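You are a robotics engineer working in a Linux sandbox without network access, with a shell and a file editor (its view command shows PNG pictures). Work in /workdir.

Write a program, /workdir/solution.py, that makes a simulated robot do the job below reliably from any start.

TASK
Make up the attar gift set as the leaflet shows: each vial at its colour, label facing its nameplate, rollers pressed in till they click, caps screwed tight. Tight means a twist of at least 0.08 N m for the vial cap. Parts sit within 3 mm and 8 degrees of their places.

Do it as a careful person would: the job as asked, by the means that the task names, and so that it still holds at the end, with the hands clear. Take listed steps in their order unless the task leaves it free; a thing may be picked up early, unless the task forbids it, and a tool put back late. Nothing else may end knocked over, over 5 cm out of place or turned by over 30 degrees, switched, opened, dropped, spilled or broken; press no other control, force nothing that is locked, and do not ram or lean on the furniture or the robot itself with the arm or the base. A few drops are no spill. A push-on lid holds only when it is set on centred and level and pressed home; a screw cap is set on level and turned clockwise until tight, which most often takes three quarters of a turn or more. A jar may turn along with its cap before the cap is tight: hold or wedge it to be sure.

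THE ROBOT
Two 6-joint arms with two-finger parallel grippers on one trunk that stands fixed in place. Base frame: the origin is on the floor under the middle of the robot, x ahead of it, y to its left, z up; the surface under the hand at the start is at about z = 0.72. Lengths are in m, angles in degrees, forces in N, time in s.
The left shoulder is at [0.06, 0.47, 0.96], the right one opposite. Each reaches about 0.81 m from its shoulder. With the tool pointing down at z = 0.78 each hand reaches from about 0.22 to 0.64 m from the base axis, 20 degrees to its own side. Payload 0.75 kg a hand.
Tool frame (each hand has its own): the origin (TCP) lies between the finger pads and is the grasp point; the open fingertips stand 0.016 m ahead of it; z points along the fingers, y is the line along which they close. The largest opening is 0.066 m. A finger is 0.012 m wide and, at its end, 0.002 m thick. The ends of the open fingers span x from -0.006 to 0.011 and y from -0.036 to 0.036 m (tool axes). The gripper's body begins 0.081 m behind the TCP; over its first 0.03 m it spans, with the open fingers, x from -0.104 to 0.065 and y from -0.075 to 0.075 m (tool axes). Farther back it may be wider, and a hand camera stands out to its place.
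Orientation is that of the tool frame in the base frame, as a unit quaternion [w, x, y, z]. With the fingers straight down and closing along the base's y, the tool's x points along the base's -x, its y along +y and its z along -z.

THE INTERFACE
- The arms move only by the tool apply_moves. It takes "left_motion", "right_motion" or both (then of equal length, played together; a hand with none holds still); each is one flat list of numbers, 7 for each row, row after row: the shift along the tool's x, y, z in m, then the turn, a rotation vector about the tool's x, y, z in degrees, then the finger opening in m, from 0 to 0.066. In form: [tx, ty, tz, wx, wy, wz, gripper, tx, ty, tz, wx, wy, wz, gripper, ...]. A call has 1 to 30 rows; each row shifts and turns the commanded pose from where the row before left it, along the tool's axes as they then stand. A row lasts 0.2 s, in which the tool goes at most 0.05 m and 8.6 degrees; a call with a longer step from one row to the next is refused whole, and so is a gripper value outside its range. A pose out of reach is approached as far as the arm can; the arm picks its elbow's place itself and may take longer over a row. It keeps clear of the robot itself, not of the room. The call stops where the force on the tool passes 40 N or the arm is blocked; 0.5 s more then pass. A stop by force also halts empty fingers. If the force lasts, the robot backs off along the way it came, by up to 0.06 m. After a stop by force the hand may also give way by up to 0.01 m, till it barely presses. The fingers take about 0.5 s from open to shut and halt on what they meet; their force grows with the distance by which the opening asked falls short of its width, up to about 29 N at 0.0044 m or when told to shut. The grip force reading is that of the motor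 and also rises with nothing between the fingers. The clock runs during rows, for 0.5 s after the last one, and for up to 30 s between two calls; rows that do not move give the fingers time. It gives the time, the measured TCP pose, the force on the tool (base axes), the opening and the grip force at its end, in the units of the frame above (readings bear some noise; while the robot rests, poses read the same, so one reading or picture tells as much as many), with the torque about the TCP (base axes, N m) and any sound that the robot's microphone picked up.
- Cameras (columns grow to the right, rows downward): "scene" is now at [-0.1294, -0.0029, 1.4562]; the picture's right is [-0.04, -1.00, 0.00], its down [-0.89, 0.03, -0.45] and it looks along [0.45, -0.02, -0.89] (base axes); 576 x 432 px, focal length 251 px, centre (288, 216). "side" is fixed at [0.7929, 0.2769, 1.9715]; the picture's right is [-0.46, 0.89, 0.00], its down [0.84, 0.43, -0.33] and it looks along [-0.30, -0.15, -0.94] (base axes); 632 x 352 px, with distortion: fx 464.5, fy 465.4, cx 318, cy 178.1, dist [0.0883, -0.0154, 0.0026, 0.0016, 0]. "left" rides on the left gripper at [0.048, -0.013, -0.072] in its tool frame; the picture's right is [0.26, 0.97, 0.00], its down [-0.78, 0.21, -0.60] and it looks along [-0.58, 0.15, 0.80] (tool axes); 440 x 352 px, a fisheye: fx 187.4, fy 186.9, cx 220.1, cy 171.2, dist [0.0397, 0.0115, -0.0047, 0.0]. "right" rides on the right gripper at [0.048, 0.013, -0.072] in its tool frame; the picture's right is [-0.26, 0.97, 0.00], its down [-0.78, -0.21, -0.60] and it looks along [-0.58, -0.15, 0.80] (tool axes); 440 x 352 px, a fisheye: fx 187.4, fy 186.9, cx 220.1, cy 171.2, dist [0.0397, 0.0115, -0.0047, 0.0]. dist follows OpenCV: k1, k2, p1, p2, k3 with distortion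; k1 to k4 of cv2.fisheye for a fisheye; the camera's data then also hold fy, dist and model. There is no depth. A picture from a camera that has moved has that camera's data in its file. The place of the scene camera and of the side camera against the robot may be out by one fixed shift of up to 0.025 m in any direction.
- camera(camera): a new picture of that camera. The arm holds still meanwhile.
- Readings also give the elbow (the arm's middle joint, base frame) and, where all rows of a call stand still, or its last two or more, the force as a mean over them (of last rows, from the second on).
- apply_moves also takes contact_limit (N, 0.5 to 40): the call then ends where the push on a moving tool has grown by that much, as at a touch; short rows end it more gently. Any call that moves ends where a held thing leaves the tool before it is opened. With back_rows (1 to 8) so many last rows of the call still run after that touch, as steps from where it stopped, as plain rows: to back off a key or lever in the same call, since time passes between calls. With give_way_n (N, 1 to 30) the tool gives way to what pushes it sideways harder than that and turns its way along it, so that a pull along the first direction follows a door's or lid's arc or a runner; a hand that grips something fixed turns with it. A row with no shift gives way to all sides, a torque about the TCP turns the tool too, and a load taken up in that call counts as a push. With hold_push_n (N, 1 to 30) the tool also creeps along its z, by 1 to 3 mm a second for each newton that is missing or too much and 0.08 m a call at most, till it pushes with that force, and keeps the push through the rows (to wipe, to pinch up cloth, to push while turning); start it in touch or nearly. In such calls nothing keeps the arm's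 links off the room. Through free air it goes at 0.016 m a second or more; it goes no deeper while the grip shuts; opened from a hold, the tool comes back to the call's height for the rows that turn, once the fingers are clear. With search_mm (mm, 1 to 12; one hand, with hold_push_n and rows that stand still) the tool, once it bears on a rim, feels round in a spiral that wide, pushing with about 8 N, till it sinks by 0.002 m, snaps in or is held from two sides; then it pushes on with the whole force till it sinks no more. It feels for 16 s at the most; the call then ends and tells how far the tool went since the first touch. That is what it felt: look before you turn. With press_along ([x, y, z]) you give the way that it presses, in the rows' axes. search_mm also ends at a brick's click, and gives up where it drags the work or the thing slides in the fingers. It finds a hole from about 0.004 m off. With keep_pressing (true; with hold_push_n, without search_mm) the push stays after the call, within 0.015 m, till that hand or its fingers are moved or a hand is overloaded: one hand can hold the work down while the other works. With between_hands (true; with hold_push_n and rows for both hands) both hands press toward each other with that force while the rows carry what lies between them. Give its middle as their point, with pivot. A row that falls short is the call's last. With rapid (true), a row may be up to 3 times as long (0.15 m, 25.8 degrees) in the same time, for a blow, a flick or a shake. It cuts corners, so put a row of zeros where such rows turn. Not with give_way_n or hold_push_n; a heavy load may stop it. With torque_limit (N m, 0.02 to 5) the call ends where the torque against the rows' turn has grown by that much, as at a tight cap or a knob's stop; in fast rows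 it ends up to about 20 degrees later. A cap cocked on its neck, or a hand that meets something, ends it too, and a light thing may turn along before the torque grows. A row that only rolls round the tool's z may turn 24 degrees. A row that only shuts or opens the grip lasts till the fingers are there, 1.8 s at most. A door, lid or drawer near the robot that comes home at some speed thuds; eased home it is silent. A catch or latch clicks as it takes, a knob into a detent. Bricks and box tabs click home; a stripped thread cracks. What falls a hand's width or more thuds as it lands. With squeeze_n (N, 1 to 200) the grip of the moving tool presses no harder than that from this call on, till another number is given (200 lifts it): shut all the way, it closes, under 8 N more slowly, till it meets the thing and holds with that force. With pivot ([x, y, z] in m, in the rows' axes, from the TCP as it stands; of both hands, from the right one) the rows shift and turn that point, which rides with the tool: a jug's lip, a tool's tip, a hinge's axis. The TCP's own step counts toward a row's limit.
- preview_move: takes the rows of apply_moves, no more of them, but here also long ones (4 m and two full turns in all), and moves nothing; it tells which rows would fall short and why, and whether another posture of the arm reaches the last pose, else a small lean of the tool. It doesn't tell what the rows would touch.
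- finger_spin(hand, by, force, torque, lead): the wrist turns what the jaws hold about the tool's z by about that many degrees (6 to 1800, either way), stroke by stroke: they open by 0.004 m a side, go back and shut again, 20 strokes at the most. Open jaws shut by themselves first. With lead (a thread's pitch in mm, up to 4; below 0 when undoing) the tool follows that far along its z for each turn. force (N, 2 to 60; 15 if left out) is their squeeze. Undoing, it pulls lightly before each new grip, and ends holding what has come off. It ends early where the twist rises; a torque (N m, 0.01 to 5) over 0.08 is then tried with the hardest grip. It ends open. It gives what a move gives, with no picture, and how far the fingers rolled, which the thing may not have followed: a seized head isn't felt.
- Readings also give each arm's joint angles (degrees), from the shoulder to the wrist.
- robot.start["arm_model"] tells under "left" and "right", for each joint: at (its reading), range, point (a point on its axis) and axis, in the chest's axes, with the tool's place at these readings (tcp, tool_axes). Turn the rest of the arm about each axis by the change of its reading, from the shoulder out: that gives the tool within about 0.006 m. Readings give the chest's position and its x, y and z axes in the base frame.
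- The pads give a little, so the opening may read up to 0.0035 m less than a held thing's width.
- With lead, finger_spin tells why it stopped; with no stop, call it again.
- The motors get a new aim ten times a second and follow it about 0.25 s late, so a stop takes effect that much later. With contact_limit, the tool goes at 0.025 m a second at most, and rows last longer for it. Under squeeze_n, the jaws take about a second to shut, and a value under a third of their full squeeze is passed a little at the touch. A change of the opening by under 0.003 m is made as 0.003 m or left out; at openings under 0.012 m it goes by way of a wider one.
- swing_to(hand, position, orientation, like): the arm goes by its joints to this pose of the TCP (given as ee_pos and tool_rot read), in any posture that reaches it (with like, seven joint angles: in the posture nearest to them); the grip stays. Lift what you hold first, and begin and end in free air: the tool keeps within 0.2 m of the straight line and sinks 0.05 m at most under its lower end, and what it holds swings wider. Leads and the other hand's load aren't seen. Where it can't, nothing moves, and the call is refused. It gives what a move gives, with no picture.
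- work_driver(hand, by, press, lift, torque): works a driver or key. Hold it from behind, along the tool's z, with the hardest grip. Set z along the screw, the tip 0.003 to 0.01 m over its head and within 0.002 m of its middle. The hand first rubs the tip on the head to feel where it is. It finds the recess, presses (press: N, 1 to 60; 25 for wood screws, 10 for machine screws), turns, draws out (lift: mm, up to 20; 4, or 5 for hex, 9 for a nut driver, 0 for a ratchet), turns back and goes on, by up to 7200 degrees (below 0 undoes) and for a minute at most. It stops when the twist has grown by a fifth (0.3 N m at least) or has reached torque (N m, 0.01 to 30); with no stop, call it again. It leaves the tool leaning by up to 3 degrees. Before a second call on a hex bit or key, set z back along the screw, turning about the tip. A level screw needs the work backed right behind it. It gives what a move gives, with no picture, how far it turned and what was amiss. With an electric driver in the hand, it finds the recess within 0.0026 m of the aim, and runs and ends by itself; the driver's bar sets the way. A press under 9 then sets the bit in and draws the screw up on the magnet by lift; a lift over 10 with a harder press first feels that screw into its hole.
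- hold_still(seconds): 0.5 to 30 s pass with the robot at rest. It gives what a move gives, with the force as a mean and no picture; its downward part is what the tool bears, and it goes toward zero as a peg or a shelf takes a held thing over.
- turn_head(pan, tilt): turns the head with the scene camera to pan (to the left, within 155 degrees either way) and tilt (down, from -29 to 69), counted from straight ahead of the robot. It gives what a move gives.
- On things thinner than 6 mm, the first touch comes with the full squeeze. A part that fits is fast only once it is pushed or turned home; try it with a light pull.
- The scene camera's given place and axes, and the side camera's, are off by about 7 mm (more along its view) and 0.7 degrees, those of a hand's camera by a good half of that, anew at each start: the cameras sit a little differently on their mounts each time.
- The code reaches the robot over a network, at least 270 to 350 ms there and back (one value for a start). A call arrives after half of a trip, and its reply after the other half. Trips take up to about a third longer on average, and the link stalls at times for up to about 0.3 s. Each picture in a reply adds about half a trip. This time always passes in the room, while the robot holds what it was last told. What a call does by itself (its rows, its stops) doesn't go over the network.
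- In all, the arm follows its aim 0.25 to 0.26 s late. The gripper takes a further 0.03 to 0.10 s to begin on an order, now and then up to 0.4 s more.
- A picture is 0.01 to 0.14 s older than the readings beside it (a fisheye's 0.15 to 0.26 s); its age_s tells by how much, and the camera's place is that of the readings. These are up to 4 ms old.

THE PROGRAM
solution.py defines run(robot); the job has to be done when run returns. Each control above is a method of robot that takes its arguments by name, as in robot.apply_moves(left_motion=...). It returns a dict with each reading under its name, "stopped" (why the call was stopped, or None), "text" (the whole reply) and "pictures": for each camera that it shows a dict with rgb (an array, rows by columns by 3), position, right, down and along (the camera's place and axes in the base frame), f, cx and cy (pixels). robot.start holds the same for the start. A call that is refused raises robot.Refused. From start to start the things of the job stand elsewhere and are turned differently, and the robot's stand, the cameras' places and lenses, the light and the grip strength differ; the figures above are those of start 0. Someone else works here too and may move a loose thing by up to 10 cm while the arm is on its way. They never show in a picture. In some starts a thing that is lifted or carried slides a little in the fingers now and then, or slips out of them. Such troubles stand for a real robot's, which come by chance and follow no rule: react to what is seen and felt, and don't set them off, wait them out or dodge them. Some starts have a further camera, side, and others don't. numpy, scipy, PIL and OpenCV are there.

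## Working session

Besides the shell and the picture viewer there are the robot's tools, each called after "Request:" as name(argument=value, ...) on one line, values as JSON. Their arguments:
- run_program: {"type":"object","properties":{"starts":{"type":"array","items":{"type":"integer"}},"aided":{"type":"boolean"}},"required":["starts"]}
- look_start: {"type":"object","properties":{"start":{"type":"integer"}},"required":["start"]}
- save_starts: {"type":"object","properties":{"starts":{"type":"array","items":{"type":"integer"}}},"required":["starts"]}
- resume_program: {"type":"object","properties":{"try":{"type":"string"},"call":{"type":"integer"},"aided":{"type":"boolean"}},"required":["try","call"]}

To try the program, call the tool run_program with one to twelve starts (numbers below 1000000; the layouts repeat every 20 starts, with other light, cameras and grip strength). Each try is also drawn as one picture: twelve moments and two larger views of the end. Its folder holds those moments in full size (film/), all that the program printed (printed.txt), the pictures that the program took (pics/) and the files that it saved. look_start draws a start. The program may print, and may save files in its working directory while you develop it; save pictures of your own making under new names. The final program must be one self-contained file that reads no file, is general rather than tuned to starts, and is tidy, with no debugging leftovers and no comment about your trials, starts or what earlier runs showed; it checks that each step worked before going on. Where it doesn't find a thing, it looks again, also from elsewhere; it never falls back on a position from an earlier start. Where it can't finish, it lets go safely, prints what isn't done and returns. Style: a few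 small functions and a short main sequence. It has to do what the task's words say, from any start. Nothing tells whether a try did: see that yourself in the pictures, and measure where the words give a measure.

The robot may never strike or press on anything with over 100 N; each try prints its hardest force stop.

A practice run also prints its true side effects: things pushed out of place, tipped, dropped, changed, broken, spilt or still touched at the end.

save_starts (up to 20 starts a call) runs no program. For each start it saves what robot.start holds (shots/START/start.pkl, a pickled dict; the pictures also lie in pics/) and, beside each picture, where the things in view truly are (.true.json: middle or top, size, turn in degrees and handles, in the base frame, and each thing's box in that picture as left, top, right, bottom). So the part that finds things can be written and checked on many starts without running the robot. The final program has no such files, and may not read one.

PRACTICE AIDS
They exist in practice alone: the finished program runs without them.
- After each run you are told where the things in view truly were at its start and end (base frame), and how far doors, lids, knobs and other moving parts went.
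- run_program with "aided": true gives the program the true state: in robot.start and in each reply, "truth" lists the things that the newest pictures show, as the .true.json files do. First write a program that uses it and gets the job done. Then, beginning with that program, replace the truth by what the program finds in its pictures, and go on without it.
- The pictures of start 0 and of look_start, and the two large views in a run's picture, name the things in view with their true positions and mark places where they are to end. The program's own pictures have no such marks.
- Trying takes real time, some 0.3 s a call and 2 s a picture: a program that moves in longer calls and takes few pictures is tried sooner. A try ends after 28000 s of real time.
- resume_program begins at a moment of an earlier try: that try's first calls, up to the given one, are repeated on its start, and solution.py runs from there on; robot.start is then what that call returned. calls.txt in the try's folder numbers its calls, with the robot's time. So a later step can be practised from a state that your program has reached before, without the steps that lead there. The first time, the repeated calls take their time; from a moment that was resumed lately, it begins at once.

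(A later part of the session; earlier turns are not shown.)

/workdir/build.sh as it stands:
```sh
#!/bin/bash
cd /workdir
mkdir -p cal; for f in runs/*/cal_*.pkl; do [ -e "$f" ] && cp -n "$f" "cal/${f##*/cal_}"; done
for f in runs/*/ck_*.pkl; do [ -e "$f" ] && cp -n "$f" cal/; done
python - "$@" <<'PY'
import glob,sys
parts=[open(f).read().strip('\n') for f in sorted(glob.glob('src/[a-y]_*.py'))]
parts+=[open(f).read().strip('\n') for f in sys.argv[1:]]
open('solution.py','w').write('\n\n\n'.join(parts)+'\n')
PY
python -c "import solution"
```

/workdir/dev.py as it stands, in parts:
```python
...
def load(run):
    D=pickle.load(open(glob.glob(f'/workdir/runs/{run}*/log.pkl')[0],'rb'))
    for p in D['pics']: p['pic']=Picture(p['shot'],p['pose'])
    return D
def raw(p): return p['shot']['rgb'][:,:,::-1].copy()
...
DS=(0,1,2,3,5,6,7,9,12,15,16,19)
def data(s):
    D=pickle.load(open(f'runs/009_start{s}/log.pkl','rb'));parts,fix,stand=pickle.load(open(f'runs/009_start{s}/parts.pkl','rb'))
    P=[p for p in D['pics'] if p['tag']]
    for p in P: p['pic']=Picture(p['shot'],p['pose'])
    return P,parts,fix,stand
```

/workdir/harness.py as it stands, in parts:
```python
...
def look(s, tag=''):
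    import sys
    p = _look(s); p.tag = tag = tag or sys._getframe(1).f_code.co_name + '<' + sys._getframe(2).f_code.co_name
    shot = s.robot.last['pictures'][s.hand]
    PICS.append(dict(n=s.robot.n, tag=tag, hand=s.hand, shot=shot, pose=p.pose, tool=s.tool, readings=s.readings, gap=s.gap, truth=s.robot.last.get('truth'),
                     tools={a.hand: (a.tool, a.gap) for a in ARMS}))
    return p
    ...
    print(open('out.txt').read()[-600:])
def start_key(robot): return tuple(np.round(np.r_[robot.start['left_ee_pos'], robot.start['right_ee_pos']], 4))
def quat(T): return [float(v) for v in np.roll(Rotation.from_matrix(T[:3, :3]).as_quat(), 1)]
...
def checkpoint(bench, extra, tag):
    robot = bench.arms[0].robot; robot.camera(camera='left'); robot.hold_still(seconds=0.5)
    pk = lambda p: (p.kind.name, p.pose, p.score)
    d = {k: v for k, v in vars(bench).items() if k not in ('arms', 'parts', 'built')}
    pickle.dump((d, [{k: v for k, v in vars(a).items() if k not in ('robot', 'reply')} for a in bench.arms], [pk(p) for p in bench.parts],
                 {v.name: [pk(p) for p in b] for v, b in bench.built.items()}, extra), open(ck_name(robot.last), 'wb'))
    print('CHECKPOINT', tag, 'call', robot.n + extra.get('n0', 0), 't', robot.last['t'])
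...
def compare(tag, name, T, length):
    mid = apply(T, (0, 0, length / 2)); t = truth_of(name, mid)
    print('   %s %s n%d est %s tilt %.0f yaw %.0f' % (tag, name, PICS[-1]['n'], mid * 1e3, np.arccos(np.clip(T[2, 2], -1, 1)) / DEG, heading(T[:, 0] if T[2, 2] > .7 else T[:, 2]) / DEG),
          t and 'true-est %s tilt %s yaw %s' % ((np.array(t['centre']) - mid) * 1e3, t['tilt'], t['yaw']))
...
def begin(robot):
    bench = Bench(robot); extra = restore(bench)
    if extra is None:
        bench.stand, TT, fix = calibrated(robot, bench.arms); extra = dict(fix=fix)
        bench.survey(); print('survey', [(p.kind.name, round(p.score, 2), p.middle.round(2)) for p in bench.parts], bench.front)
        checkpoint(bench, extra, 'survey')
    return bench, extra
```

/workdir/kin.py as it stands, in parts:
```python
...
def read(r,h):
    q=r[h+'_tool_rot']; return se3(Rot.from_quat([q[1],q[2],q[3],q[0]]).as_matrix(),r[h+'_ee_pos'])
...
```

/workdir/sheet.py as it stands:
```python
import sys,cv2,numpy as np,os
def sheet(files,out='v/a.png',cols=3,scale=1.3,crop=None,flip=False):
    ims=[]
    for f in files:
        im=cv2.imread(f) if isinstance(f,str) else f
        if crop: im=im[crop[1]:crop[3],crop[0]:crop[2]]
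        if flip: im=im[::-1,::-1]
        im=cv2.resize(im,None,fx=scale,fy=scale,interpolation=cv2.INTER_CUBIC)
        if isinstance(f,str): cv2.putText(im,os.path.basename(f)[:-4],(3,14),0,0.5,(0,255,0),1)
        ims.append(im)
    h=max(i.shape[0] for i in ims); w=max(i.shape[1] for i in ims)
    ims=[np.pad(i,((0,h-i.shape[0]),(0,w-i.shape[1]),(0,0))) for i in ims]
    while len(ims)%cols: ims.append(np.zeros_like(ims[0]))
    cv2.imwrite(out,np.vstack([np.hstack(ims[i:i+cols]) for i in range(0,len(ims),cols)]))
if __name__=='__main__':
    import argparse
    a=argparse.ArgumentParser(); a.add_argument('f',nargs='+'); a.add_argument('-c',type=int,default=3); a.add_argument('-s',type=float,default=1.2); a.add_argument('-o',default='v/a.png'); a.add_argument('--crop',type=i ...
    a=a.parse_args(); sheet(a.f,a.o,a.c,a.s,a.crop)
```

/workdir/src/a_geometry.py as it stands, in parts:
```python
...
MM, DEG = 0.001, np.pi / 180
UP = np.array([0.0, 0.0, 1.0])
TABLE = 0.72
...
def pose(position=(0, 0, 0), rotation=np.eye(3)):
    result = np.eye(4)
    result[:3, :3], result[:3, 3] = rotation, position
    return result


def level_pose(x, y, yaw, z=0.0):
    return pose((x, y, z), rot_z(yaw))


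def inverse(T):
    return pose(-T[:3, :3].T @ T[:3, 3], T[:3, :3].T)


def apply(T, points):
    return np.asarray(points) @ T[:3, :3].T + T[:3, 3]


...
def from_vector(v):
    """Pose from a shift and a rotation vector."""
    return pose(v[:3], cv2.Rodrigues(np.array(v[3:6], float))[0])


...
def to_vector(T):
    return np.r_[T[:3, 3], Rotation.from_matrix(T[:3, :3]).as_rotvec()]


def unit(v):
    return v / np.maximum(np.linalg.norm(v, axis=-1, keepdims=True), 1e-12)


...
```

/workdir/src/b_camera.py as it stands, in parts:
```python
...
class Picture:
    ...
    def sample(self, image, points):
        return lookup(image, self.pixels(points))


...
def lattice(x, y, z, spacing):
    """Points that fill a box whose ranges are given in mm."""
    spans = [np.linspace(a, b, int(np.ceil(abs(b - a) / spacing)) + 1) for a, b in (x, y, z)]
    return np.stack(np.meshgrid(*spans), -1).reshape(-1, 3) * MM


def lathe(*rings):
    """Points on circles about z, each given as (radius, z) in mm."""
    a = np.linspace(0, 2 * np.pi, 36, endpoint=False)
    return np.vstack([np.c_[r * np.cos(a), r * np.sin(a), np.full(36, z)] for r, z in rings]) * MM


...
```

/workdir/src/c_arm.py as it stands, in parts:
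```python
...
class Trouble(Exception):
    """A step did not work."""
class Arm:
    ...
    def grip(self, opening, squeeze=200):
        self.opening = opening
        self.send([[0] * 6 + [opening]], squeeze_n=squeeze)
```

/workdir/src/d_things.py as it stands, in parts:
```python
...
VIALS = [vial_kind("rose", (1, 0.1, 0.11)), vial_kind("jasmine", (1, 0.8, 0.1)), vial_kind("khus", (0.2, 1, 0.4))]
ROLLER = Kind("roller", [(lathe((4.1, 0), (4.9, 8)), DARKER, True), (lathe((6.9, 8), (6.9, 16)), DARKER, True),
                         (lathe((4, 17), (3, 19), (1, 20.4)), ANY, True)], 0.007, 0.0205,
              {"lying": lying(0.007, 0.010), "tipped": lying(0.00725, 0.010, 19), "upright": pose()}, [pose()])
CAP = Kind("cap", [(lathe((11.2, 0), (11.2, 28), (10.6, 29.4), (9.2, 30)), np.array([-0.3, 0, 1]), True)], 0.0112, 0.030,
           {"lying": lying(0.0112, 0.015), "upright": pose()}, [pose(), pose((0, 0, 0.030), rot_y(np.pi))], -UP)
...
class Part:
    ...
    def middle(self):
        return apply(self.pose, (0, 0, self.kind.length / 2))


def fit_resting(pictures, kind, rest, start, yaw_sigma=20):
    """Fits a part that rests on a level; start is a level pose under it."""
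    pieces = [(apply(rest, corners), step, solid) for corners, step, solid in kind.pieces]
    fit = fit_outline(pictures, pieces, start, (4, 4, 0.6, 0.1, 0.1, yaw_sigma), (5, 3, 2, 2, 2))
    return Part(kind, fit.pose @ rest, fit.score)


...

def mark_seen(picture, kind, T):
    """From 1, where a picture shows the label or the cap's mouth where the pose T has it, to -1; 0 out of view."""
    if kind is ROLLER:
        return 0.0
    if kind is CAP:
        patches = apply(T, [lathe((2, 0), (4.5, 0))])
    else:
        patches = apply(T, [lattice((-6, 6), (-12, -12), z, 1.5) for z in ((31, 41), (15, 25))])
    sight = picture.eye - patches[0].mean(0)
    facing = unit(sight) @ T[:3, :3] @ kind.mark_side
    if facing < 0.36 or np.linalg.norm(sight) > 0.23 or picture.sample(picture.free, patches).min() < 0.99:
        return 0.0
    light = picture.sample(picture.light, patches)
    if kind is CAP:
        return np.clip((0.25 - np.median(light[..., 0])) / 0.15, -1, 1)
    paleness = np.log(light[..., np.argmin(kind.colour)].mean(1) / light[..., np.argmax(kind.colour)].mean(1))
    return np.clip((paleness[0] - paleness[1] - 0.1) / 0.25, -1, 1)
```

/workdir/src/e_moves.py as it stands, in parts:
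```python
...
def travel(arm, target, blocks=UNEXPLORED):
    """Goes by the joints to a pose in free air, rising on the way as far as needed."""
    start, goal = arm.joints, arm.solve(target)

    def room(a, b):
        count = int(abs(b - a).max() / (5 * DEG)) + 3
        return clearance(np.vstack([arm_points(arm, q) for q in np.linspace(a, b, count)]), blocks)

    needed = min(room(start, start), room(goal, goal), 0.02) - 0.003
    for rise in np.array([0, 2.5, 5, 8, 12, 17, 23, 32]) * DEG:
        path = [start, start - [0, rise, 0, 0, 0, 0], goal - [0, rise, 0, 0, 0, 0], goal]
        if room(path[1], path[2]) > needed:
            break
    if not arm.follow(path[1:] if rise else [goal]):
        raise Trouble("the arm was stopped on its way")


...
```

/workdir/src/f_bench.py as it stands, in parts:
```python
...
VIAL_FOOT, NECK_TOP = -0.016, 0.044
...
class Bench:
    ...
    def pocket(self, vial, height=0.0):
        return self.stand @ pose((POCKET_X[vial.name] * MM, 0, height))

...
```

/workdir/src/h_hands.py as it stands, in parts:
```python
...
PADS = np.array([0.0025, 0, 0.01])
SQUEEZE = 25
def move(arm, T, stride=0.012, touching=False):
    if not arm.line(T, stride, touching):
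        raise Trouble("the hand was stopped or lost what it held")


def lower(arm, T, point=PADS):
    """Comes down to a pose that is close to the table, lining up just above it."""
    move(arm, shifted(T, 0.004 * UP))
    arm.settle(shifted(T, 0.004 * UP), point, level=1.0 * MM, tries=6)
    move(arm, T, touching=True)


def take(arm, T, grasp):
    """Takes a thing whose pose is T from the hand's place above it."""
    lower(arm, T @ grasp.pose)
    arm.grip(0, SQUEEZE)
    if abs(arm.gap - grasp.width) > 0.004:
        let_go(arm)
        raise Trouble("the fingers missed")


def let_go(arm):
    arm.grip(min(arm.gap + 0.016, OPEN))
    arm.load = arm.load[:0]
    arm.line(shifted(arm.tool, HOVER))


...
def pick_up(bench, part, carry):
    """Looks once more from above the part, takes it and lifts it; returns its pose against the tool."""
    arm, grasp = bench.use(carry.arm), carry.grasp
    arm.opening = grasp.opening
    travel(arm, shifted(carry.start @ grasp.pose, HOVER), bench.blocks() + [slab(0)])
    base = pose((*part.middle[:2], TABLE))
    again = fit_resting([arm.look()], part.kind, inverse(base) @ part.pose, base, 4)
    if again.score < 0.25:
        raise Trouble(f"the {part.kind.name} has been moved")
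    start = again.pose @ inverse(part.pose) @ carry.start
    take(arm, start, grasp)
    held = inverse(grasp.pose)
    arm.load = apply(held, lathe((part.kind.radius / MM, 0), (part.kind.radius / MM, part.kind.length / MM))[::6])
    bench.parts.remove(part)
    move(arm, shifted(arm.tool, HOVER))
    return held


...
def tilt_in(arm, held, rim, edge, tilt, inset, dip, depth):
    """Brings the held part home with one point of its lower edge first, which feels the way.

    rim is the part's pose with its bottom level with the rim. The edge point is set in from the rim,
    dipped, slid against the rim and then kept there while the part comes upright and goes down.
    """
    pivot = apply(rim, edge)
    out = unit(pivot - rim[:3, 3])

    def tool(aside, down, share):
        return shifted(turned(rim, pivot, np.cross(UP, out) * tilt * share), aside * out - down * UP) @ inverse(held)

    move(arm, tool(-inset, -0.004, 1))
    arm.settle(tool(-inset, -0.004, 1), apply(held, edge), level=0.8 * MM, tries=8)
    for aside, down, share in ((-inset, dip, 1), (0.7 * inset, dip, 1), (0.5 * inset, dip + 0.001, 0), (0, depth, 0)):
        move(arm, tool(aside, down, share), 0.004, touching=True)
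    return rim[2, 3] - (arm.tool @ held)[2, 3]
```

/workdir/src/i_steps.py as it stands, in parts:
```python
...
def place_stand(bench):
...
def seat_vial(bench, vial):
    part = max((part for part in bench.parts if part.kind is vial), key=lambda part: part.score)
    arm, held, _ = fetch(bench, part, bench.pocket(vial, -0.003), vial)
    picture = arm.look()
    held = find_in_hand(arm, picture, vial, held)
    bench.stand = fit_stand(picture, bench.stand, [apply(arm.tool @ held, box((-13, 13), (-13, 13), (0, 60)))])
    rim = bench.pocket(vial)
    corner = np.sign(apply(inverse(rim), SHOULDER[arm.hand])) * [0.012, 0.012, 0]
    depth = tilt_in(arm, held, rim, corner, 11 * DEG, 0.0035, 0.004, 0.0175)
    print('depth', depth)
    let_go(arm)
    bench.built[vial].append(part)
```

View /workdir/runs/010_start4/film.png

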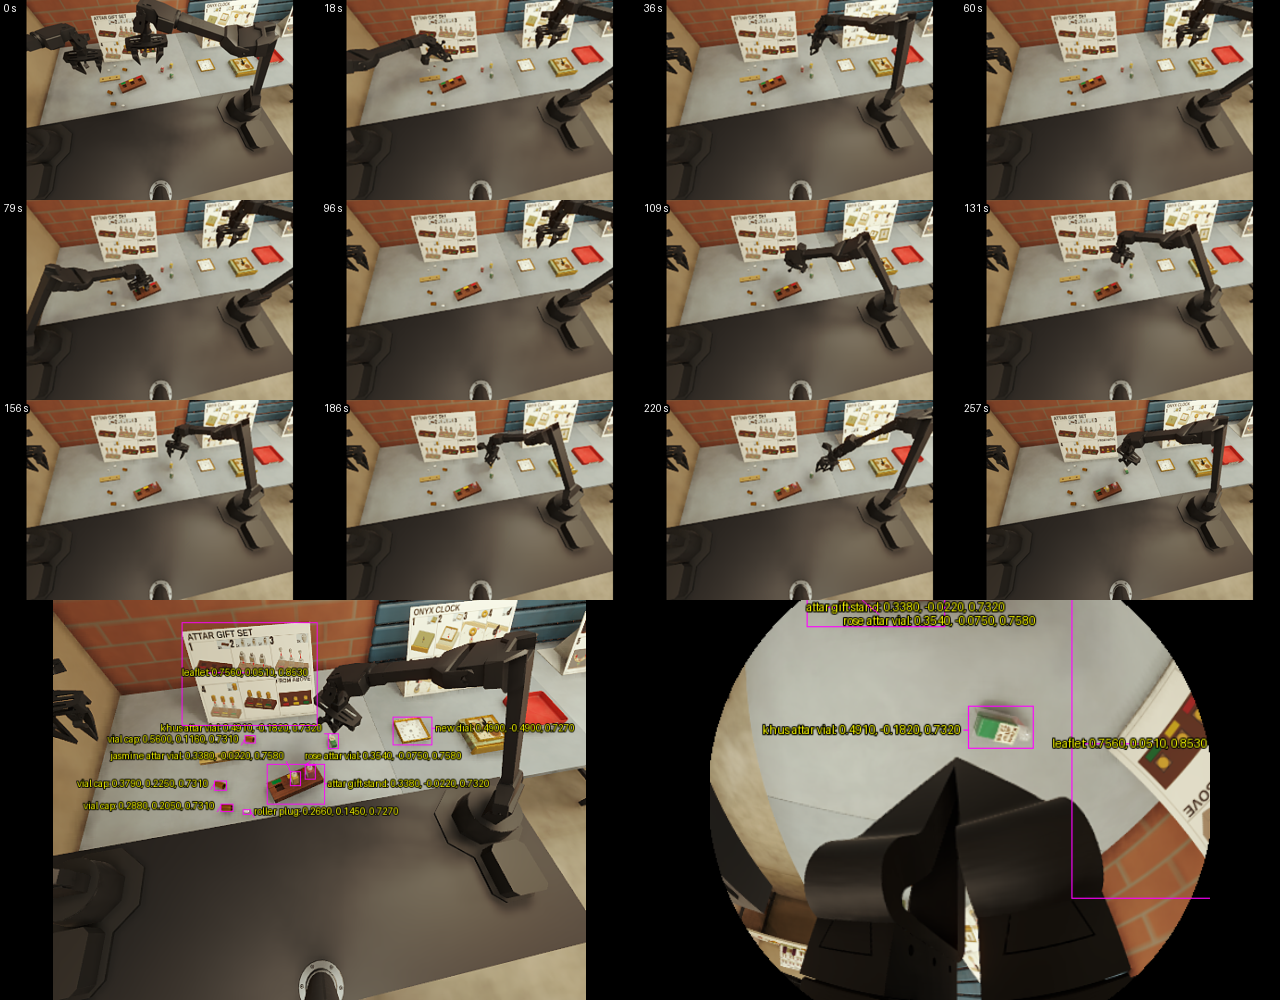

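```bash
cd /workdir && cat > t19.py <<'EOF'
exec(open('dev.py').read())
ims=[]
for run,ns in (('010_start9',(87,89,101,103,117)),('010_start4',(129,136,138)),('010_start0',(101,103,69,119))):
    D=load(run)
    for n in ns:
        p=min(D['pics'],key=lambda p:abs(p['n']-n));im=raw(p);cv2.putText(im,'%s %d %s'%(run[4:],p['n'],p['tag']),(3,14),0,.5,(0,255,0),1);ims.append(im)
sheet(ims,'v/a.png',4,1)
D=load('010_start4')
for l in D['log']:
    if 134<=l[1]<=138: r=l[4];print(l[1],l[2],len(l[3].get('right_motion',[]))//7,r.get('right_ee_pos'),r.get('right_opening'),r.get('right_finger_force'),r.get('right_contact_force'))
print(np.array([l for l in D['log'] if l[1]==137][0][3]['right_motion']).reshape(-1,7)*[1e3,1e3,1e3,1,1,1,1e3])
EOF
python t19.py
```

```text
134 apply_moves 1 [0.4298, -0.2115, 0.7655] 0.023 23.0 [0.7, 0.5, 3.9]
135 apply_moves 8 [0.4307, -0.2104, 0.81] 0.023 22.6 [-0.4, -0.1, -4.8]
136 camera 0 None None None None
137 apply_moves 30 [0.4333, -0.1805, 0.8519] 0.0 16.0 [-2.5, -1.8, -0.9]
138 camera 0 None None None None
[[ -0.59  -1.35   2.12   0.12  -0.14  -0.01   0.  ]
 [ -1.83   5.12 -20.05  -2.35   0.74   0.4    0.  ]
 [ -1.83   5.12 -20.05  -2.35   0.74   0.4    0.  ]
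 [  2.91  -2.03   9.52   1.22  -0.27  -0.43   0.  ]
 [ 10.71   2.34  -1.65  -0.29   0.88  -7.55   0.  ]
 [ 10.45   3.51  -1.53  -0.38   0.85  -7.56   0.  ]
 [ 10.07   4.65  -1.41  -0.48   0.81  -7.57   0.  ]
 [  9.56   5.75  -1.28  -0.57   0.75  -7.58   0.  ]
 [  8.92   6.79  -1.16  -0.65   0.69  -7.59   0.  ]
 [  8.17   7.76  -1.03  -0.72   0.62  -7.6    0.  ]
 [  7.31   8.65  -0.9   -0.79   0.54  -7.61   0.  ]
 [  6.35   9.44  -0.77  -0.85   0.45  -7.62   0.  ]
 [  5.3   10.12  -0.64  -0.9    0.36  -7.63   0.  ]
 [  4.18  10.69  -0.51  -0.93   0.26  -7.64   0.  ]
 [  2.99  11.13  -0.37  -0.96   0.16  -7.65   0.  ]
 [  1.76  11.43  -0.23  -0.98   0.05  -7.66   0.  ]
 [  0.49  11.6   -0.1   -0.98  -0.06  -7.67   0.  ]
 [ -0.8   11.62   0.04  -0.97  -0.17  -7.68   0.  ]
 [ -2.08  11.5    0.18  -0.95  -0.27  -7.69   0.  ]
 [ -3.35  11.23   0.32  -0.92  -0.38  -7.7    0.  ]
 [ -4.58  10.82   0.46  -0.88  -0.48  -7.71   0.  ]
 [ -5.77  10.27   0.6   -0.83  -0.57  -7.71   0.  ]
 [ -6.89   9.59   0.75  -0.76  -0.66  -7.72   0.  ]
 [ -7.93   8.78   0.89  -0.69  -0.75  -7.73   0.  ]
 [ -8.87   7.86   1.03  -0.61  -0.82  -7.74   0.  ]
 [ -9.7    6.84   1.18  -0.52  -0.89  -7.74   0.  ]
 [-10.42   5.72   1.32  -0.42  -0.94  -7.75   0.  ]
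 [  3.06  -0.48   1.82  -0.02   0.25   0.34   0.  ]
 [  8.79   4.31  23.35  -1.87   1.61   0.4    0.  ]
 [  8.79   4.31  23.35  -1.87   1.61   0.4    0.  ]]
```

View /workdir/v/a.png

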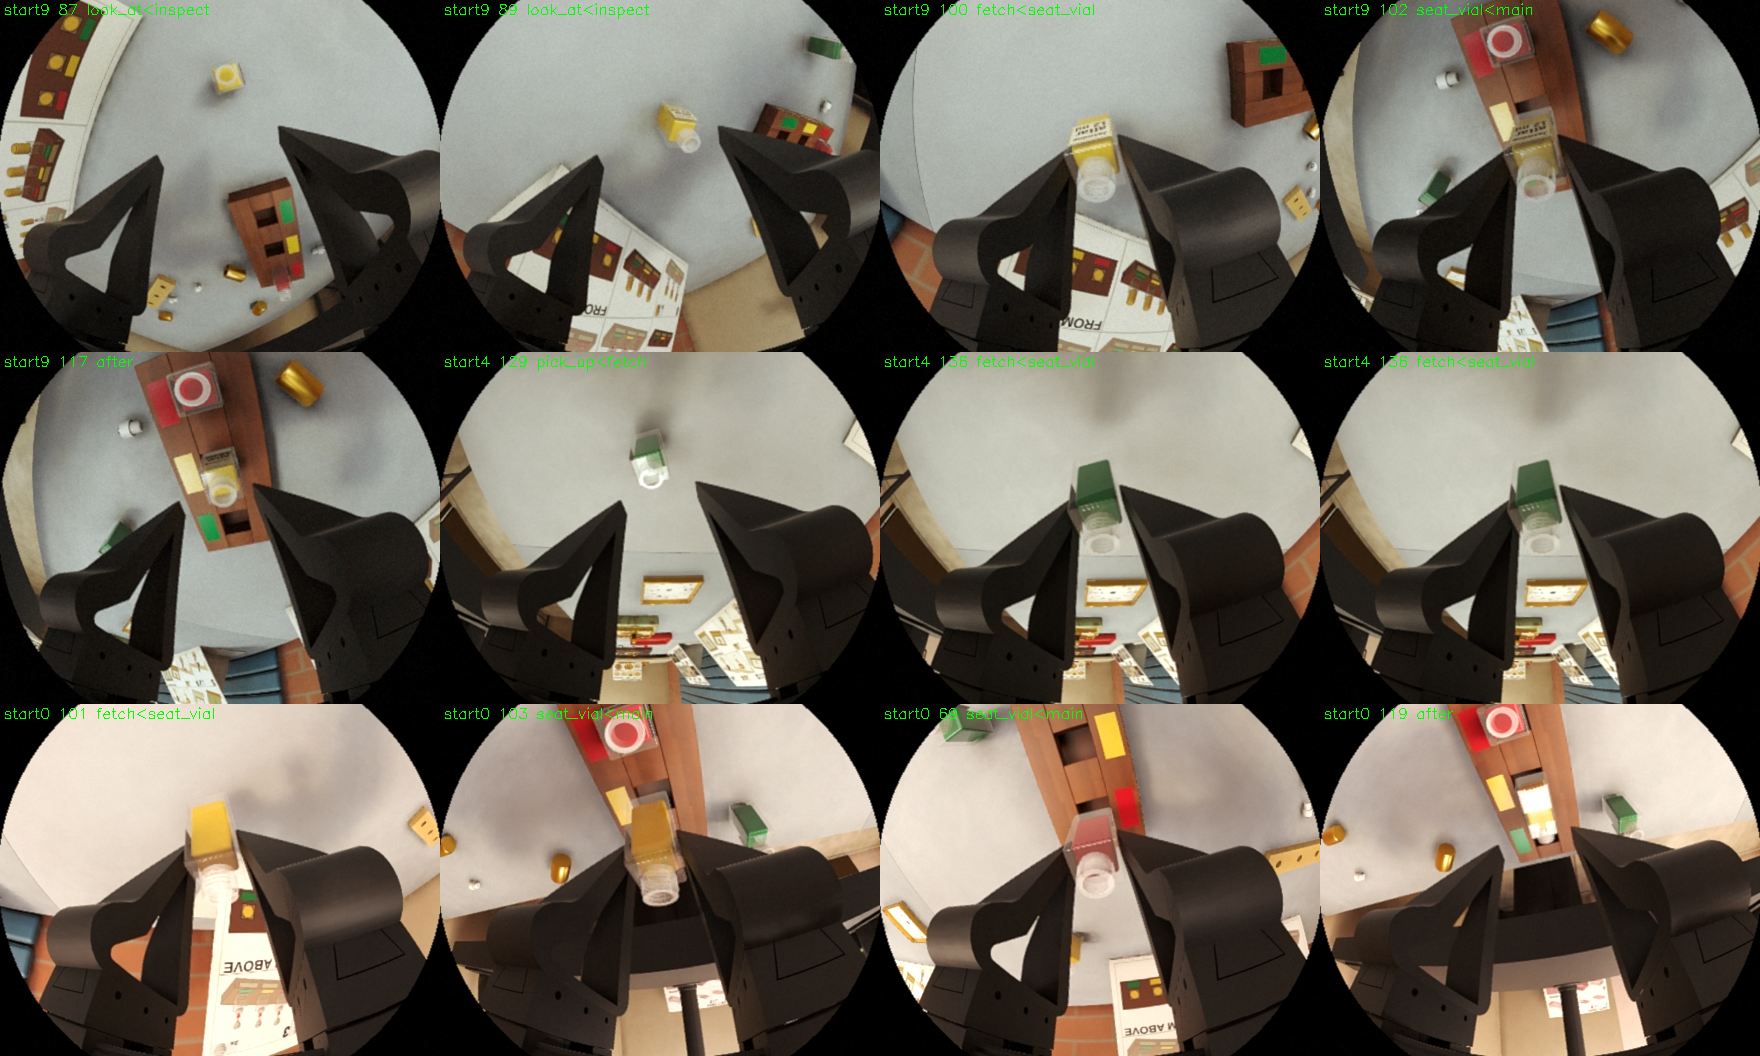

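```bash
cd /workdir && cat > t20.py <<'EOF'
exec(open('dev.py').read())
F=[]
def add(pics,t,c,s):
    kind=[v for v in VIALS if v.name in t['name']][0]
    T=fit_resting(pics[:3],kind,pose(),level_pose(*c[:2],t['yaw']*DEG,TABLE),3).pose
    for p in pics:
        for k,tw in enumerate(kind.twins):
            U=T@tw;mid=apply(U,(0,-.012,.03));sight=p.eye-mid;f=unit(sight)@U[:3,:3]@kind.mark_side
            if f>.25 and np.linalg.norm(sight)<.23:
                g=np.stack(np.meshgrid(np.arange(-14,14,.5),[-12],np.arange(52,-2,-.5),indexing='ij'),-1)[:,0].transpose(1,0,2)*MM
                if p.sample(p.free,apply(U,g[20:80,14:42])).min()>.99: F.append((s,kind.name,k==0,f,np.linalg.norm(sight),mark_seen(p,kind,U),p.sample(p.light,apply(U,g))))
for s in DS:
    P,parts,fix,stand=data(s)
    for k,(t,c) in enumerate(parts):
        if 'attar' in t['name']:
            pics=[p['pic'] for p in P if p['tag'].startswith('close %d '%k)]
            if pics: add(pics,t,c,s)
for s in (0,4,7,9):
    D=load('010_start%d'%s);cur=[];sets=[]
    for p in D['pics']:
        if 'inspect' in p['tag']: cur.append(p)
        elif cur: sets.append(cur);cur=[]
    fix=[pickle.load(open(f,'rb'))[4]['fix'] for f in glob.glob('runs/010_start%d/ck_*'%s)][0]
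    for v,ps in zip(VIALS,sets):
        t=[t for t in ps[0]['truth'] if v.name in t['name']][0];add([p['pic'] for p in ps],t,apply(fix,t['centre']),100+s)
pickle.dump(F,open('v/faces.pkl','wb'));print(len(F))
EOF
python t20.py && cat > t21.py <<'EOF'
exec(open('dev.py').read())
F=pickle.load(open('v/faces.pkl','rb'))
def tile(f):
    im=(np.clip(f[6]*.5,0,1)**(1/2.2)*255).astype(np.uint8)[:,:,::-1].copy();im=np.pad(im,((22,0),(0,0),(0,0)))
    cv2.putText(im,'%.1f'%f[5],(1,9),0,.35,(255,255,255),1);cv2.putText(im,'%d %.0f'%(f[0],f[3]*100),(1,20),0,.35,(255,255,255),1);return im
A=sorted([f for f in F if f[2]],key=lambda f:f[5]);B=sorted([f for f in F if not f[2]],key=lambda f:-f[5])
print(len(A),len(B))
sheet([tile(f) for f in A[:48]+B[:72]],'v/a.png',24,1.25)
EOF
python t21.py
```

```text
135
37 98
```

View /workdir/v/a.png

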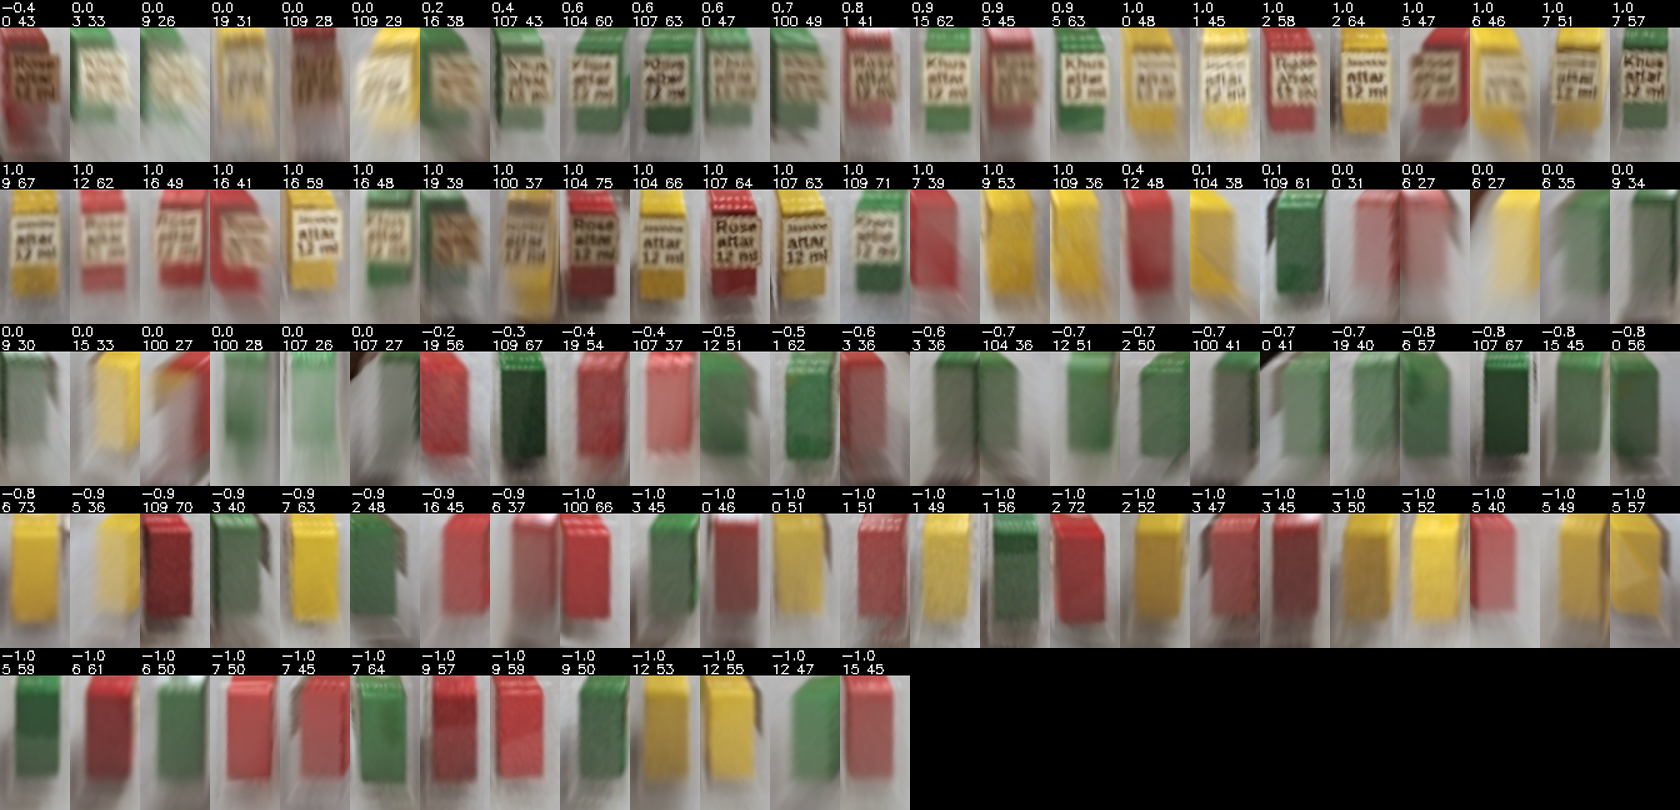

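```bash
cd /workdir && cat > t21.py <<'EOF'
exec(open('dev.py').read())
F=pickle.load(open('v/faces.pkl','rb'))
def tex(f):
    im=f[6][20:62,14:42]   # z 42..21, x -7..7
    g=np.log(im.mean(2)+.02);d=cv2.GaussianBlur(g,(0,0),2.5,sigmaY=1)-cv2.GaussianBlur(g,(0,0),2.5,sigmaY=4)
    return np.median(abs(d))*100, d.std()*100
for lo,hi in((.25,.36),(.36,.45),(.45,.55),(.55,1)):
  for lab in(True,False):
    v=np.array(sorted(tex(f) for f in F if f[2]==lab and lo<f[3]<=hi));print(lo,hi,lab,len(v),v[:,0].round(1)[:8] if lab else v[:,0].round(1)[::-1][:8],np.sort(v[:,1]).round(1)[:6] if lab else np.sort(v[:,1]).round(1)[::-1][:6])
EOF
python t21.py
```

```text
0.25 0.36 True 5 [2.4 2.5 2.6 3.4 4.2] [3.2 4.2 4.2 6.2 6.2]
0.25 0.36 False 15 [0.7 0.7 0.6 0.6 0.5 0.5 0.4 0.4] [1.8 1.8 1.4 1.2 1.2 1. ]
0.36 0.45 True 9 [3.9 4.3 4.7 5.8 6.9 7.3 9.5 9.7] [6.2 6.5 6.9 8.1 9.1 9.7]
0.36 0.45 False 16 [1.  0.7 0.6 0.6 0.6 0.5 0.5 0.4] [2.2 2.  1.7 1.2 1.2 1.1]
0.45 0.55 True 8 [ 4.2  5.4  5.9  6.9  6.9  7.5  9.  11.5] [ 6.6  7.8  8.4  9.8  9.8 10.3]
0.45 0.55 False 30 [1.4 1.1 1.  0.9 0.9 0.9 0.7 0.7] [3.1 2.5 1.9 1.9 1.6 1.5]
0.55 1 True 15 [ 7.4 10.2 12.1 12.6 12.7 12.8 13.3 14.1] [10.2 15.1 15.4 16.8 17.  18.3]
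0.55 1 False 37 [2.  1.9 1.5 1.4 1.2 1.2 1.2 1.1] [5.8 4.6 3.1 2.9 2.8 2.8]
```

```bash
cd /workdir && python - <<'EOF'
s=open('src/d_things.py').read()
a=s.index('def mark_seen')
s=s[:a]+'''def mark_seen(picture, kind, T):
    """From 1, where a picture shows the label's print or the cap's mouth where the pose T has it, to -1; 0 out of view."""
    if kind is ROLLER:
        return 0.0
    patch = apply(T, lathe((2, 0), (4.5, 0)) if kind is CAP else lattice((-7, 7), (-12, -12), (21, 42), 0.5))
    sight = picture.eye - patch.mean(0)
    facing = unit(sight) @ T[:3, :3] @ kind.mark_side
    if facing < 0.34 or np.linalg.norm(sight) > 0.23 or picture.sample(picture.free, patch).min() < 0.99:
        return 0.0
    light = picture.sample(picture.light, patch)
    if kind is CAP:
        return np.clip((0.25 - np.median(light[:, 0])) / 0.15, -1, 1)
    face = np.log(np.maximum(light.mean(1), 0) + 0.02).reshape(29, -1)
    lines = cv2.GaussianBlur(face, (0, 0), 1, sigmaY=2.5) - cv2.GaussianBlur(face, (0, 0), 4, sigmaY=2.5)
    return np.clip(2 * np.log(np.median(abs(lines)) / (0.053 * facing) + 0.01), -1, 1)
'''
open('src/d_things.py','w').write(s)
s=open('src/h_hands.py').read()
s=s.replace('''    """Takes a thing whose pose is T from the hand's place above it."""
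    lower(arm, T @ grasp.pose)
    arm.grip(0, SQUEEZE)
    if abs(arm.gap - grasp.width) > 0.004:
        let_go(arm)
        raise Trouble("the fingers missed")
''','''    """Takes a thing whose pose is T from the hand's place above it; returns its pose against the tool."""
    lower(arm, T @ grasp.pose)
    arm.grip(0, SQUEEZE)
    if abs(arm.gap - grasp.width) > 0.004:
        let_go(arm)
        raise Trouble("the fingers missed")
    along_pads = to_vector(inverse(arm.tool @ pose(PADS)) @ T @ grasp.pose @ pose(PADS)) * [1, 0, 1, 0, 1, 0]
    return pose(PADS) @ from_vector(along_pads) @ inverse(grasp.pose @ pose(PADS))
''')
s=s.replace('''    take(arm, start, grasp)
    held = inverse(grasp.pose)
''','''    held = take(arm, start, grasp)
''')
s=s.replace('''    for aside, down, share in ((-inset, dip, 1), (0.7 * inset, dip, 1), (0.5 * inset, dip + 0.001, 0), (0, depth, 0)):
        move(arm, tool(aside, down, share), 0.004, touching=True)
''','''    for aside, down, share in ((-inset, dip, 1), (0.7 * inset, dip, 1), (0.5 * inset, dip + 0.001, 0), (0, depth, 0)):
        move(arm, tool(aside, down, share), 0.004, touching=True)
        trace(arm, held, edge, pivot, out)
''')
open('src/h_hands.py','w').write(s)
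s=open('src/i_steps.py').read()
s=s.replace("11 * DEG, 0.0035, 0.004, 0.0175","11 * DEG, 0.0035, 0.005, 0.0175")
open('src/i_steps.py','w').write(s)
s=open('src/e_moves.py').read()
s=s.replace("room(goal, goal), 0.02) - 0.003","room(goal, goal), 0.016) - 0.003")
open('src/e_moves.py','w').write(s)
s=open('harness.py').read()
s+='''
def trace(arm, held, edge, pivot, out):
    d = (apply(arm.tool @ held, edge) - pivot) * 1e3
    print('      n%d edge out %.1f side %.1f z %.1f' % (arm.robot.n, d @ out, d @ np.cross(UP, out), d[2]), 'F', arm.reply[arm.hand + '_contact_force'], 'lag', (arm.command - arm.readings - arm.sag) / DEG)
'''
s=s.replace("(p.kind.name, round(p.score, 2), p.middle.round(2))","'%s %.2f %s' % (p.kind.name, p.score, p.middle[:2])")
open('harness.py','w').write(s)
EOF
cat > t22.py <<'EOF'
exec(open('t20.py').read())
for lab in(True,False): print(lab,np.sort([f[5] for f in F if f[2]==lab and f[3]>.36]).round(1))
EOF
python t22.py
cat > exp.py <<'EOF'
def main(robot):
    bench, extra = begin(robot)
    place_stand(bench); checkpoint(bench, extra, 'stand')
    for vial in VIALS:
        try: seat_vial(bench, vial)
        except Trouble as e: print('TROUBLE', e); break
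        arm = bench.arms[1]; arm.look('after'); compare('seated', vial.name, bench.pocket(vial, VIAL_FOOT), .06)
    checkpoint(bench, extra, 'vials')
EOF
./build.sh harness.py exp.py
```

```text
135
True [1. 1. 1. 1. 1. 1. 1. 1. 1. 1. 1. 1. 1. 1. 1. 1. 1. 1. 1. 1. 1. 1. 1. 1. 1. 1. 1. 1. 1. 1. 1. 1.]
False [-1.  -1.  -1.  -1.  -1.  -1.  -1.  -1.  -1.  -1.  -1.  -1.  -1.  -1.  -1.  -1.  -1.  -1.  -1.  -1.  -1.  -1.  -1.  -1.  -1.  -1.  -1.  -1.  -1.  -1.  -1.  -1.  -1.  -1.  -1.  -1.  -1.  -1.  -1.
 -1.  -1.  -1.  -1.  -1.  -1.  -1.  -1.  -1.  -1.  -1.  -1.  -1.  -1.  -1.  -1.  -1.  -1.  -1.  -1.  -1.  -1.  -1.  -1.  -1.  -1.  -1.  -1.  -1.  -1.  -1.  -1.  -1.  -1.  -1.  -1.  -1.  -1.  -1.
 -1.  -1.  -1.  -1.  -0.8]
```

Request:
run_program(starts=[0,3,6,9], aided=true)

```text
start 0: the program ran to its end; ended at 251 s after 133 calls; force stops 0; side effects: none; picture: runs/011_start0/film.png
truly, at the start (base frame, m): attar gift stand middle [0.485, 0.003, 0.732], turned 151.0 degrees; rose attar vial middle [0.527, -0.17, 0.75], turned 91.0 degrees; jasmine attar vial middle [0.567, -0.124, 0.75], turned 30.0 degrees; khus attar vial middle [0.291, -0.124, 0.75], turned -87.0 degrees; roller plug middle [0.428, 0.218, 0.727], turned -162.0 degrees; vial cap middle [0.281, 0.079, 0.731], turned 138.0 degrees; roller plug middle [0.479, 0.336, 0.727], turned -47.0 degrees; vial cap middle [0.38, 0.214, 0.731], turned 80.0 degrees; roller plug middle [0.3, 0.26, 0.727], turned -111.0 degrees; vial cap middle [0.446, 0.422, 0.731], turned -178.0 degrees; leaflet middle [0.751, 0.118, 0.853], turned -94.0 degrees
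truly, at the end (base frame, m): attar gift stand middle [0.339, -0.05, 0.732], turned -179.0 degrees; rose attar vial middle [0.395, -0.048, 0.758], turned -178.0 degrees; jasmine attar vial middle [0.339, -0.05, 0.758], turned -179.0 degrees; khus attar vial middle [0.283, -0.051, 0.758], turned -178.0 degrees; roller plug middle [0.428, 0.218, 0.727], turned -162.0 degrees; vial cap middle [0.281, 0.079, 0.731], turned 138.0 degrees; roller plug middle [0.479, 0.336, 0.727], turned -47.0 degrees; vial cap middle [0.38, 0.214, 0.731], turned 80.0 degrees; roller plug middle [0.3, 0.26, 0.727], turned -111.0 degrees; vial cap middle [0.446, 0.422, 0.731], turned -178.0 degrees
  ] tilt 0 yaw -179.0
      n125 edge out -3.2 side 1.9 z -5.3 F [-1.1, -1.3, 3.2] lag [-0.02  0.85  0.27 -0.06 -0.22 -0.13]
      n126 edge out 0.6 side 1.8 z -4.4 F [3.4, 7.3, -3.7] lag [ 0.5  -0.66  0.17 -0.14  0.36  0.4 ]
      n127 edge out 1.1 side 1.7 z -6.4 F [-3.1, -6.2, 0.6] lag [ 0.17  1.05 -0.9  -0.19  0.92  0.35]
      n128 edge out -1.8 side 0.8 z -17.3 F [-3.3, -7.7, 3.0] lag [ 0.34  0.97 -0.61 -0.11  0.34  0.1 ]
depth 0.017186148189083483
   seated khus n131 est [280.98 -51.37 758.  ] tilt 0 yaw -179 true-est [2.02 0.37 0.  ] tilt 0 yaw -178.0
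CHECKPOINT vials call 133 t 250.4

start 3: the program ran to its end; ended at 266 s after 144 calls; force stops 0; side effects: none; picture: runs/011_start3/film.png
truly, at the start (base frame, m): attar gift stand middle [0.47, 0.03, 0.732], turned 16.0 degrees; rose attar vial middle [0.435, -0.089, 0.75], turned -83.0 degrees; jasmine attar vial middle [0.495, -0.101, 0.75], turned 66.0 degrees; khus attar vial middle [0.416, -0.165, 0.75], turned -28.0 degrees; roller plug middle [0.455, 0.365, 0.727], turned -12.0 degrees; vial cap middle [0.326, 0.075, 0.731], turned -139.0 degrees; roller plug middle [0.467, 0.265, 0.727], turned 134.0 degrees; vial cap middle [0.4, 0.196, 0.731], turned 109.0 degrees; roller plug middle [0.348, 0.274, 0.727], turned 137.0 degrees; vial cap middle [0.327, 0.204, 0.731], turned 90.0 degrees; knurled dome nut middle [0.42, -0.74, 0.784], turned -90.0 degrees; minute hand middle [0.44, -0.74, 0.774], turned -90.0 degrees; hour hand middle [0.432, -0.74, 0.765], turned -90.0 degrees; knurled ring nut middle [0.42, -0.74, 0.757], turned -90.0 degrees; stained dial middle [0.42, -0.74, 0.757], turned -90.0 degrees; onyx clock case middle [0.414, -0.74, 0.752], turned -90.0 degrees
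truly, at the end (base frame, m): attar gift stand middle [0.35, -0.055, 0.732], turned 32.0 degrees; rose attar vial middle [0.296, -0.073, 0.758], turned 32.0 degrees; jasmine attar vial middle [0.35, -0.055, 0.758], turned 32.0 degrees; khus attar vial middle [0.398, -0.025, 0.758], turned 32.0 degrees; roller plug middle [0.455, 0.365, 0.727], turned -12.0 degrees; vial cap middle [0.326, 0.075, 0.731], turned -139.0 degrees; roller plug middle [0.467, 0.265, 0.727], turned 134.0 degrees; vial cap middle [0.4, 0.196, 0.731], turned 109.0 degrees; roller plug middle [0.348, 0.274, 0.727], turned 137.0 degrees; vial cap middle [0.327, 0.204, 0.731], turned 90.0 degrees; leaflet middle [0.773, -0.06, 0.853], turned -84.0 degrees
4.92 0.  ] tilt 0 yaw 33.0
      n136 edge out -5.4 side -1.0 z -4.1 F [0.4, 0.4, 6.6] lag [-0.02  1.13  0.16 -0.42  0.36  0.37]
      n137 edge out 1.4 side 0.2 z -3.7 F [6.1, 7.7, -3.8] lag [-0.1  -0.77  0.38 -0.34  0.01 -0.06]
      n138 edge out 1.3 side -0.2 z -6.4 F [-5.1, -7.4, 0.4] lag [ 0.26  1.09 -0.84 -0.57  0.74  0.46]
      n139 edge out 0.0 side 0.1 z -16.1 F [-5.7, -8.5, 3.4] lag [ 0.32  1.23 -0.74 -0.61 -0.04  0.5 ]
depth 0.016039312915401616
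   seated khus n142 est [391.81 -30.05 758.  ] tilt 0 yaw 33 true-est [6.19 5.05 0.  ] tilt 0 yaw 32.0
CHECKPOINT vials call 144 t 266.0

start 6: the program ran to its end; ended at 280 s after 146 calls; force stops 0; side effects: none; picture: runs/011_start6/film.png
truly, at the start (base frame, m): attar gift stand middle [0.504, -0.091, 0.732], turned -27.0 degrees; rose attar vial middle [0.519, -0.312, 0.75], turned -47.0 degrees; jasmine attar vial middle [0.589, -0.197, 0.75], turned 29.0 degrees; khus attar vial middle [0.305, -0.122, 0.75], turned -130.0 degrees; roller plug middle [0.336, 0.087, 0.727], turned -84.0 degrees; vial cap middle [0.341, 0.142, 0.731], turned -57.0 degrees; roller plug middle [0.385, 0.208, 0.727], turned -104.0 degrees; vial cap middle [0.415, 0.153, 0.731], turned 71.0 degrees; roller plug middle [0.544, 0.008, 0.727], turned 31.0 degrees; vial cap middle [0.422, 0.278, 0.731], turned 176.0 degrees; leaflet middle [0.749, -0.07, 0.853], turned -99.0 degrees; new dial middle [0.49, -0.49, 0.727], turned -90.0 degrees
truly, at the end (base frame, m): attar gift stand middle [0.347, -0.048, 0.732], turned -10.0 degrees; rose attar vial middle [0.293, -0.038, 0.758], turned -11.0 degrees; jasmine attar vial middle [0.348, -0.048, 0.758], turned -10.0 degrees; khus attar vial middle [0.402, -0.058, 0.758], turned -10.0 degrees; roller plug middle [0.336, 0.087, 0.727], turned -84.0 degrees; vial cap middle [0.341, 0.142, 0.731], turned -57.0 degrees; roller plug middle [0.385, 0.208, 0.727], turned -104.0 degrees; vial cap middle [0.415, 0.153, 0.731], turned 71.0 degrees; roller plug middle [0.544, 0.008, 0.727], turned 31.0 degrees; vial cap middle [0.422, 0.278, 0.731], turned 176.0 degrees; leaflet middle [0.749, -0.07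, 0.853], turned -99.0 degrees; new dial middle [0.49, -0.49, 0.727], turned -90.0 degrees
  ] tilt 0 yaw -10.0
      n138 edge out -4.0 side 0.6 z -2.7 F [-0.5, 0.3, 7.3] lag [ 0.2   1.1   0.36 -0.16 -0.52  0.31]
      n139 edge out 1.3 side -0.1 z -4.0 F [6.2, 7.7, -4.2] lag [ 0.13 -0.81  0.21 -0.08  0.    0.14]
      n140 edge out 4.5 side 0.8 z -8.3 F [-4.8, -6.7, 1.0] lag [-0.13  1.3  -1.46  0.16  1.1  -0.35]
      n141 edge out 0.3 side -0.3 z -15.5 F [-7.4, -7.0, 6.4] lag [-0.14  1.2  -0.36 -0.07 -0.28 -0.31]
depth 0.015513793059836689
   seated khus n144 est [408.14 -60.53 758.  ] tilt 0 yaw -11 true-est [-6.14  2.53  0.  ] tilt 0 yaw -10.0
CHECKPOINT vials call 146 t 279.7

start 9: the program ran to its end; ended at 279 s after 147 calls; force stops 0; side effects: none; picture: runs/011_start9/film.png
truly, at the start (base frame, m): attar gift stand middle [0.489, 0.013, 0.732], turned -86.0 degrees; rose attar vial middle [0.417, -0.181, 0.75], turned 142.0 degrees; jasmine attar vial middle [0.511, -0.17, 0.75], turned -44.0 degrees; khus attar vial middle [0.309, -0.157, 0.75], turned -20.0 degrees; roller plug middle [0.395, 0.138, 0.727], turned 102.0 degrees; vial cap middle [0.367, 0.057, 0.731], turned 4.0 degrees; roller plug middle [0.415, 0.22, 0.727], turned -123.0 degrees; vial cap middle [0.257, 0.138, 0.731], turned 104.0 degrees; roller plug middle [0.28, -0.045, 0.727], turned 39.0 degrees; vial cap middle [0.4, 0.317, 0.731], turned 41.0 degrees
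truly, at the end (base frame, m): attar gift stand middle [0.358, -0.026, 0.732], turned -40.0 degrees; rose attar vial middle [0.315, 0.011, 0.758], turned -40.0 degrees; jasmine attar vial middle [0.359, -0.019, 0.774], turned -41.0 degrees; khus attar vial middle [0.4, -0.062, 0.758], turned -39.0 degrees; roller plug middle [0.395, 0.138, 0.727], turned 102.0 degrees; vial cap middle [0.367, 0.057, 0.731], turned 4.0 degrees; roller plug middle [0.415, 0.22, 0.727], turned -123.0 degrees; vial cap middle [0.257, 0.138, 0.731], turned 104.0 degrees; roller plug middle [0.28, -0.045, 0.727], turned 39.0 degrees; vial cap middle [0.4, 0.317, 0.731], turned 41.0 degrees; leaflet middle [0.74, 0.006, 0.853], turned -95.0 degrees; new dial middle [0.44, -0.49, 0.727], turned -90.0 degrees
] tilt 0 yaw -40.0
      n139 edge out -5.0 side -0.7 z -3.2 F [-0.2, -0.6, 4.0] lag [-0.01  1.14 -0.18  0.11  0.34 -0.31]
      n140 edge out -1.1 side -1.2 z -3.9 F [6.2, 7.5, -3.7] lag [-0.47 -0.87  0.84 -0.   -0.39 -0.4 ]
      n141 edge out -0.3 side -1.4 z -3.4 F [-4.5, -5.8, 1.6] lag [ 0.02  1.05 -0.39 -0.38  0.18 -0.31]
      n142 edge out -1.6 side 0.5 z -15.1 F [-4.3, -6.1, 2.0] lag [-0.06  0.98 -0.29 -0.19 -0.13 -0.18]
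depth 0.015056546341859156
   seated khus n145 est [397.58 -64.66 758.  ] tilt 0 yaw -40 true-est [2.42 2.66 0.  ] tilt 0 yaw -39.0
CHECKPOINT vials call 147 t 278.6
```

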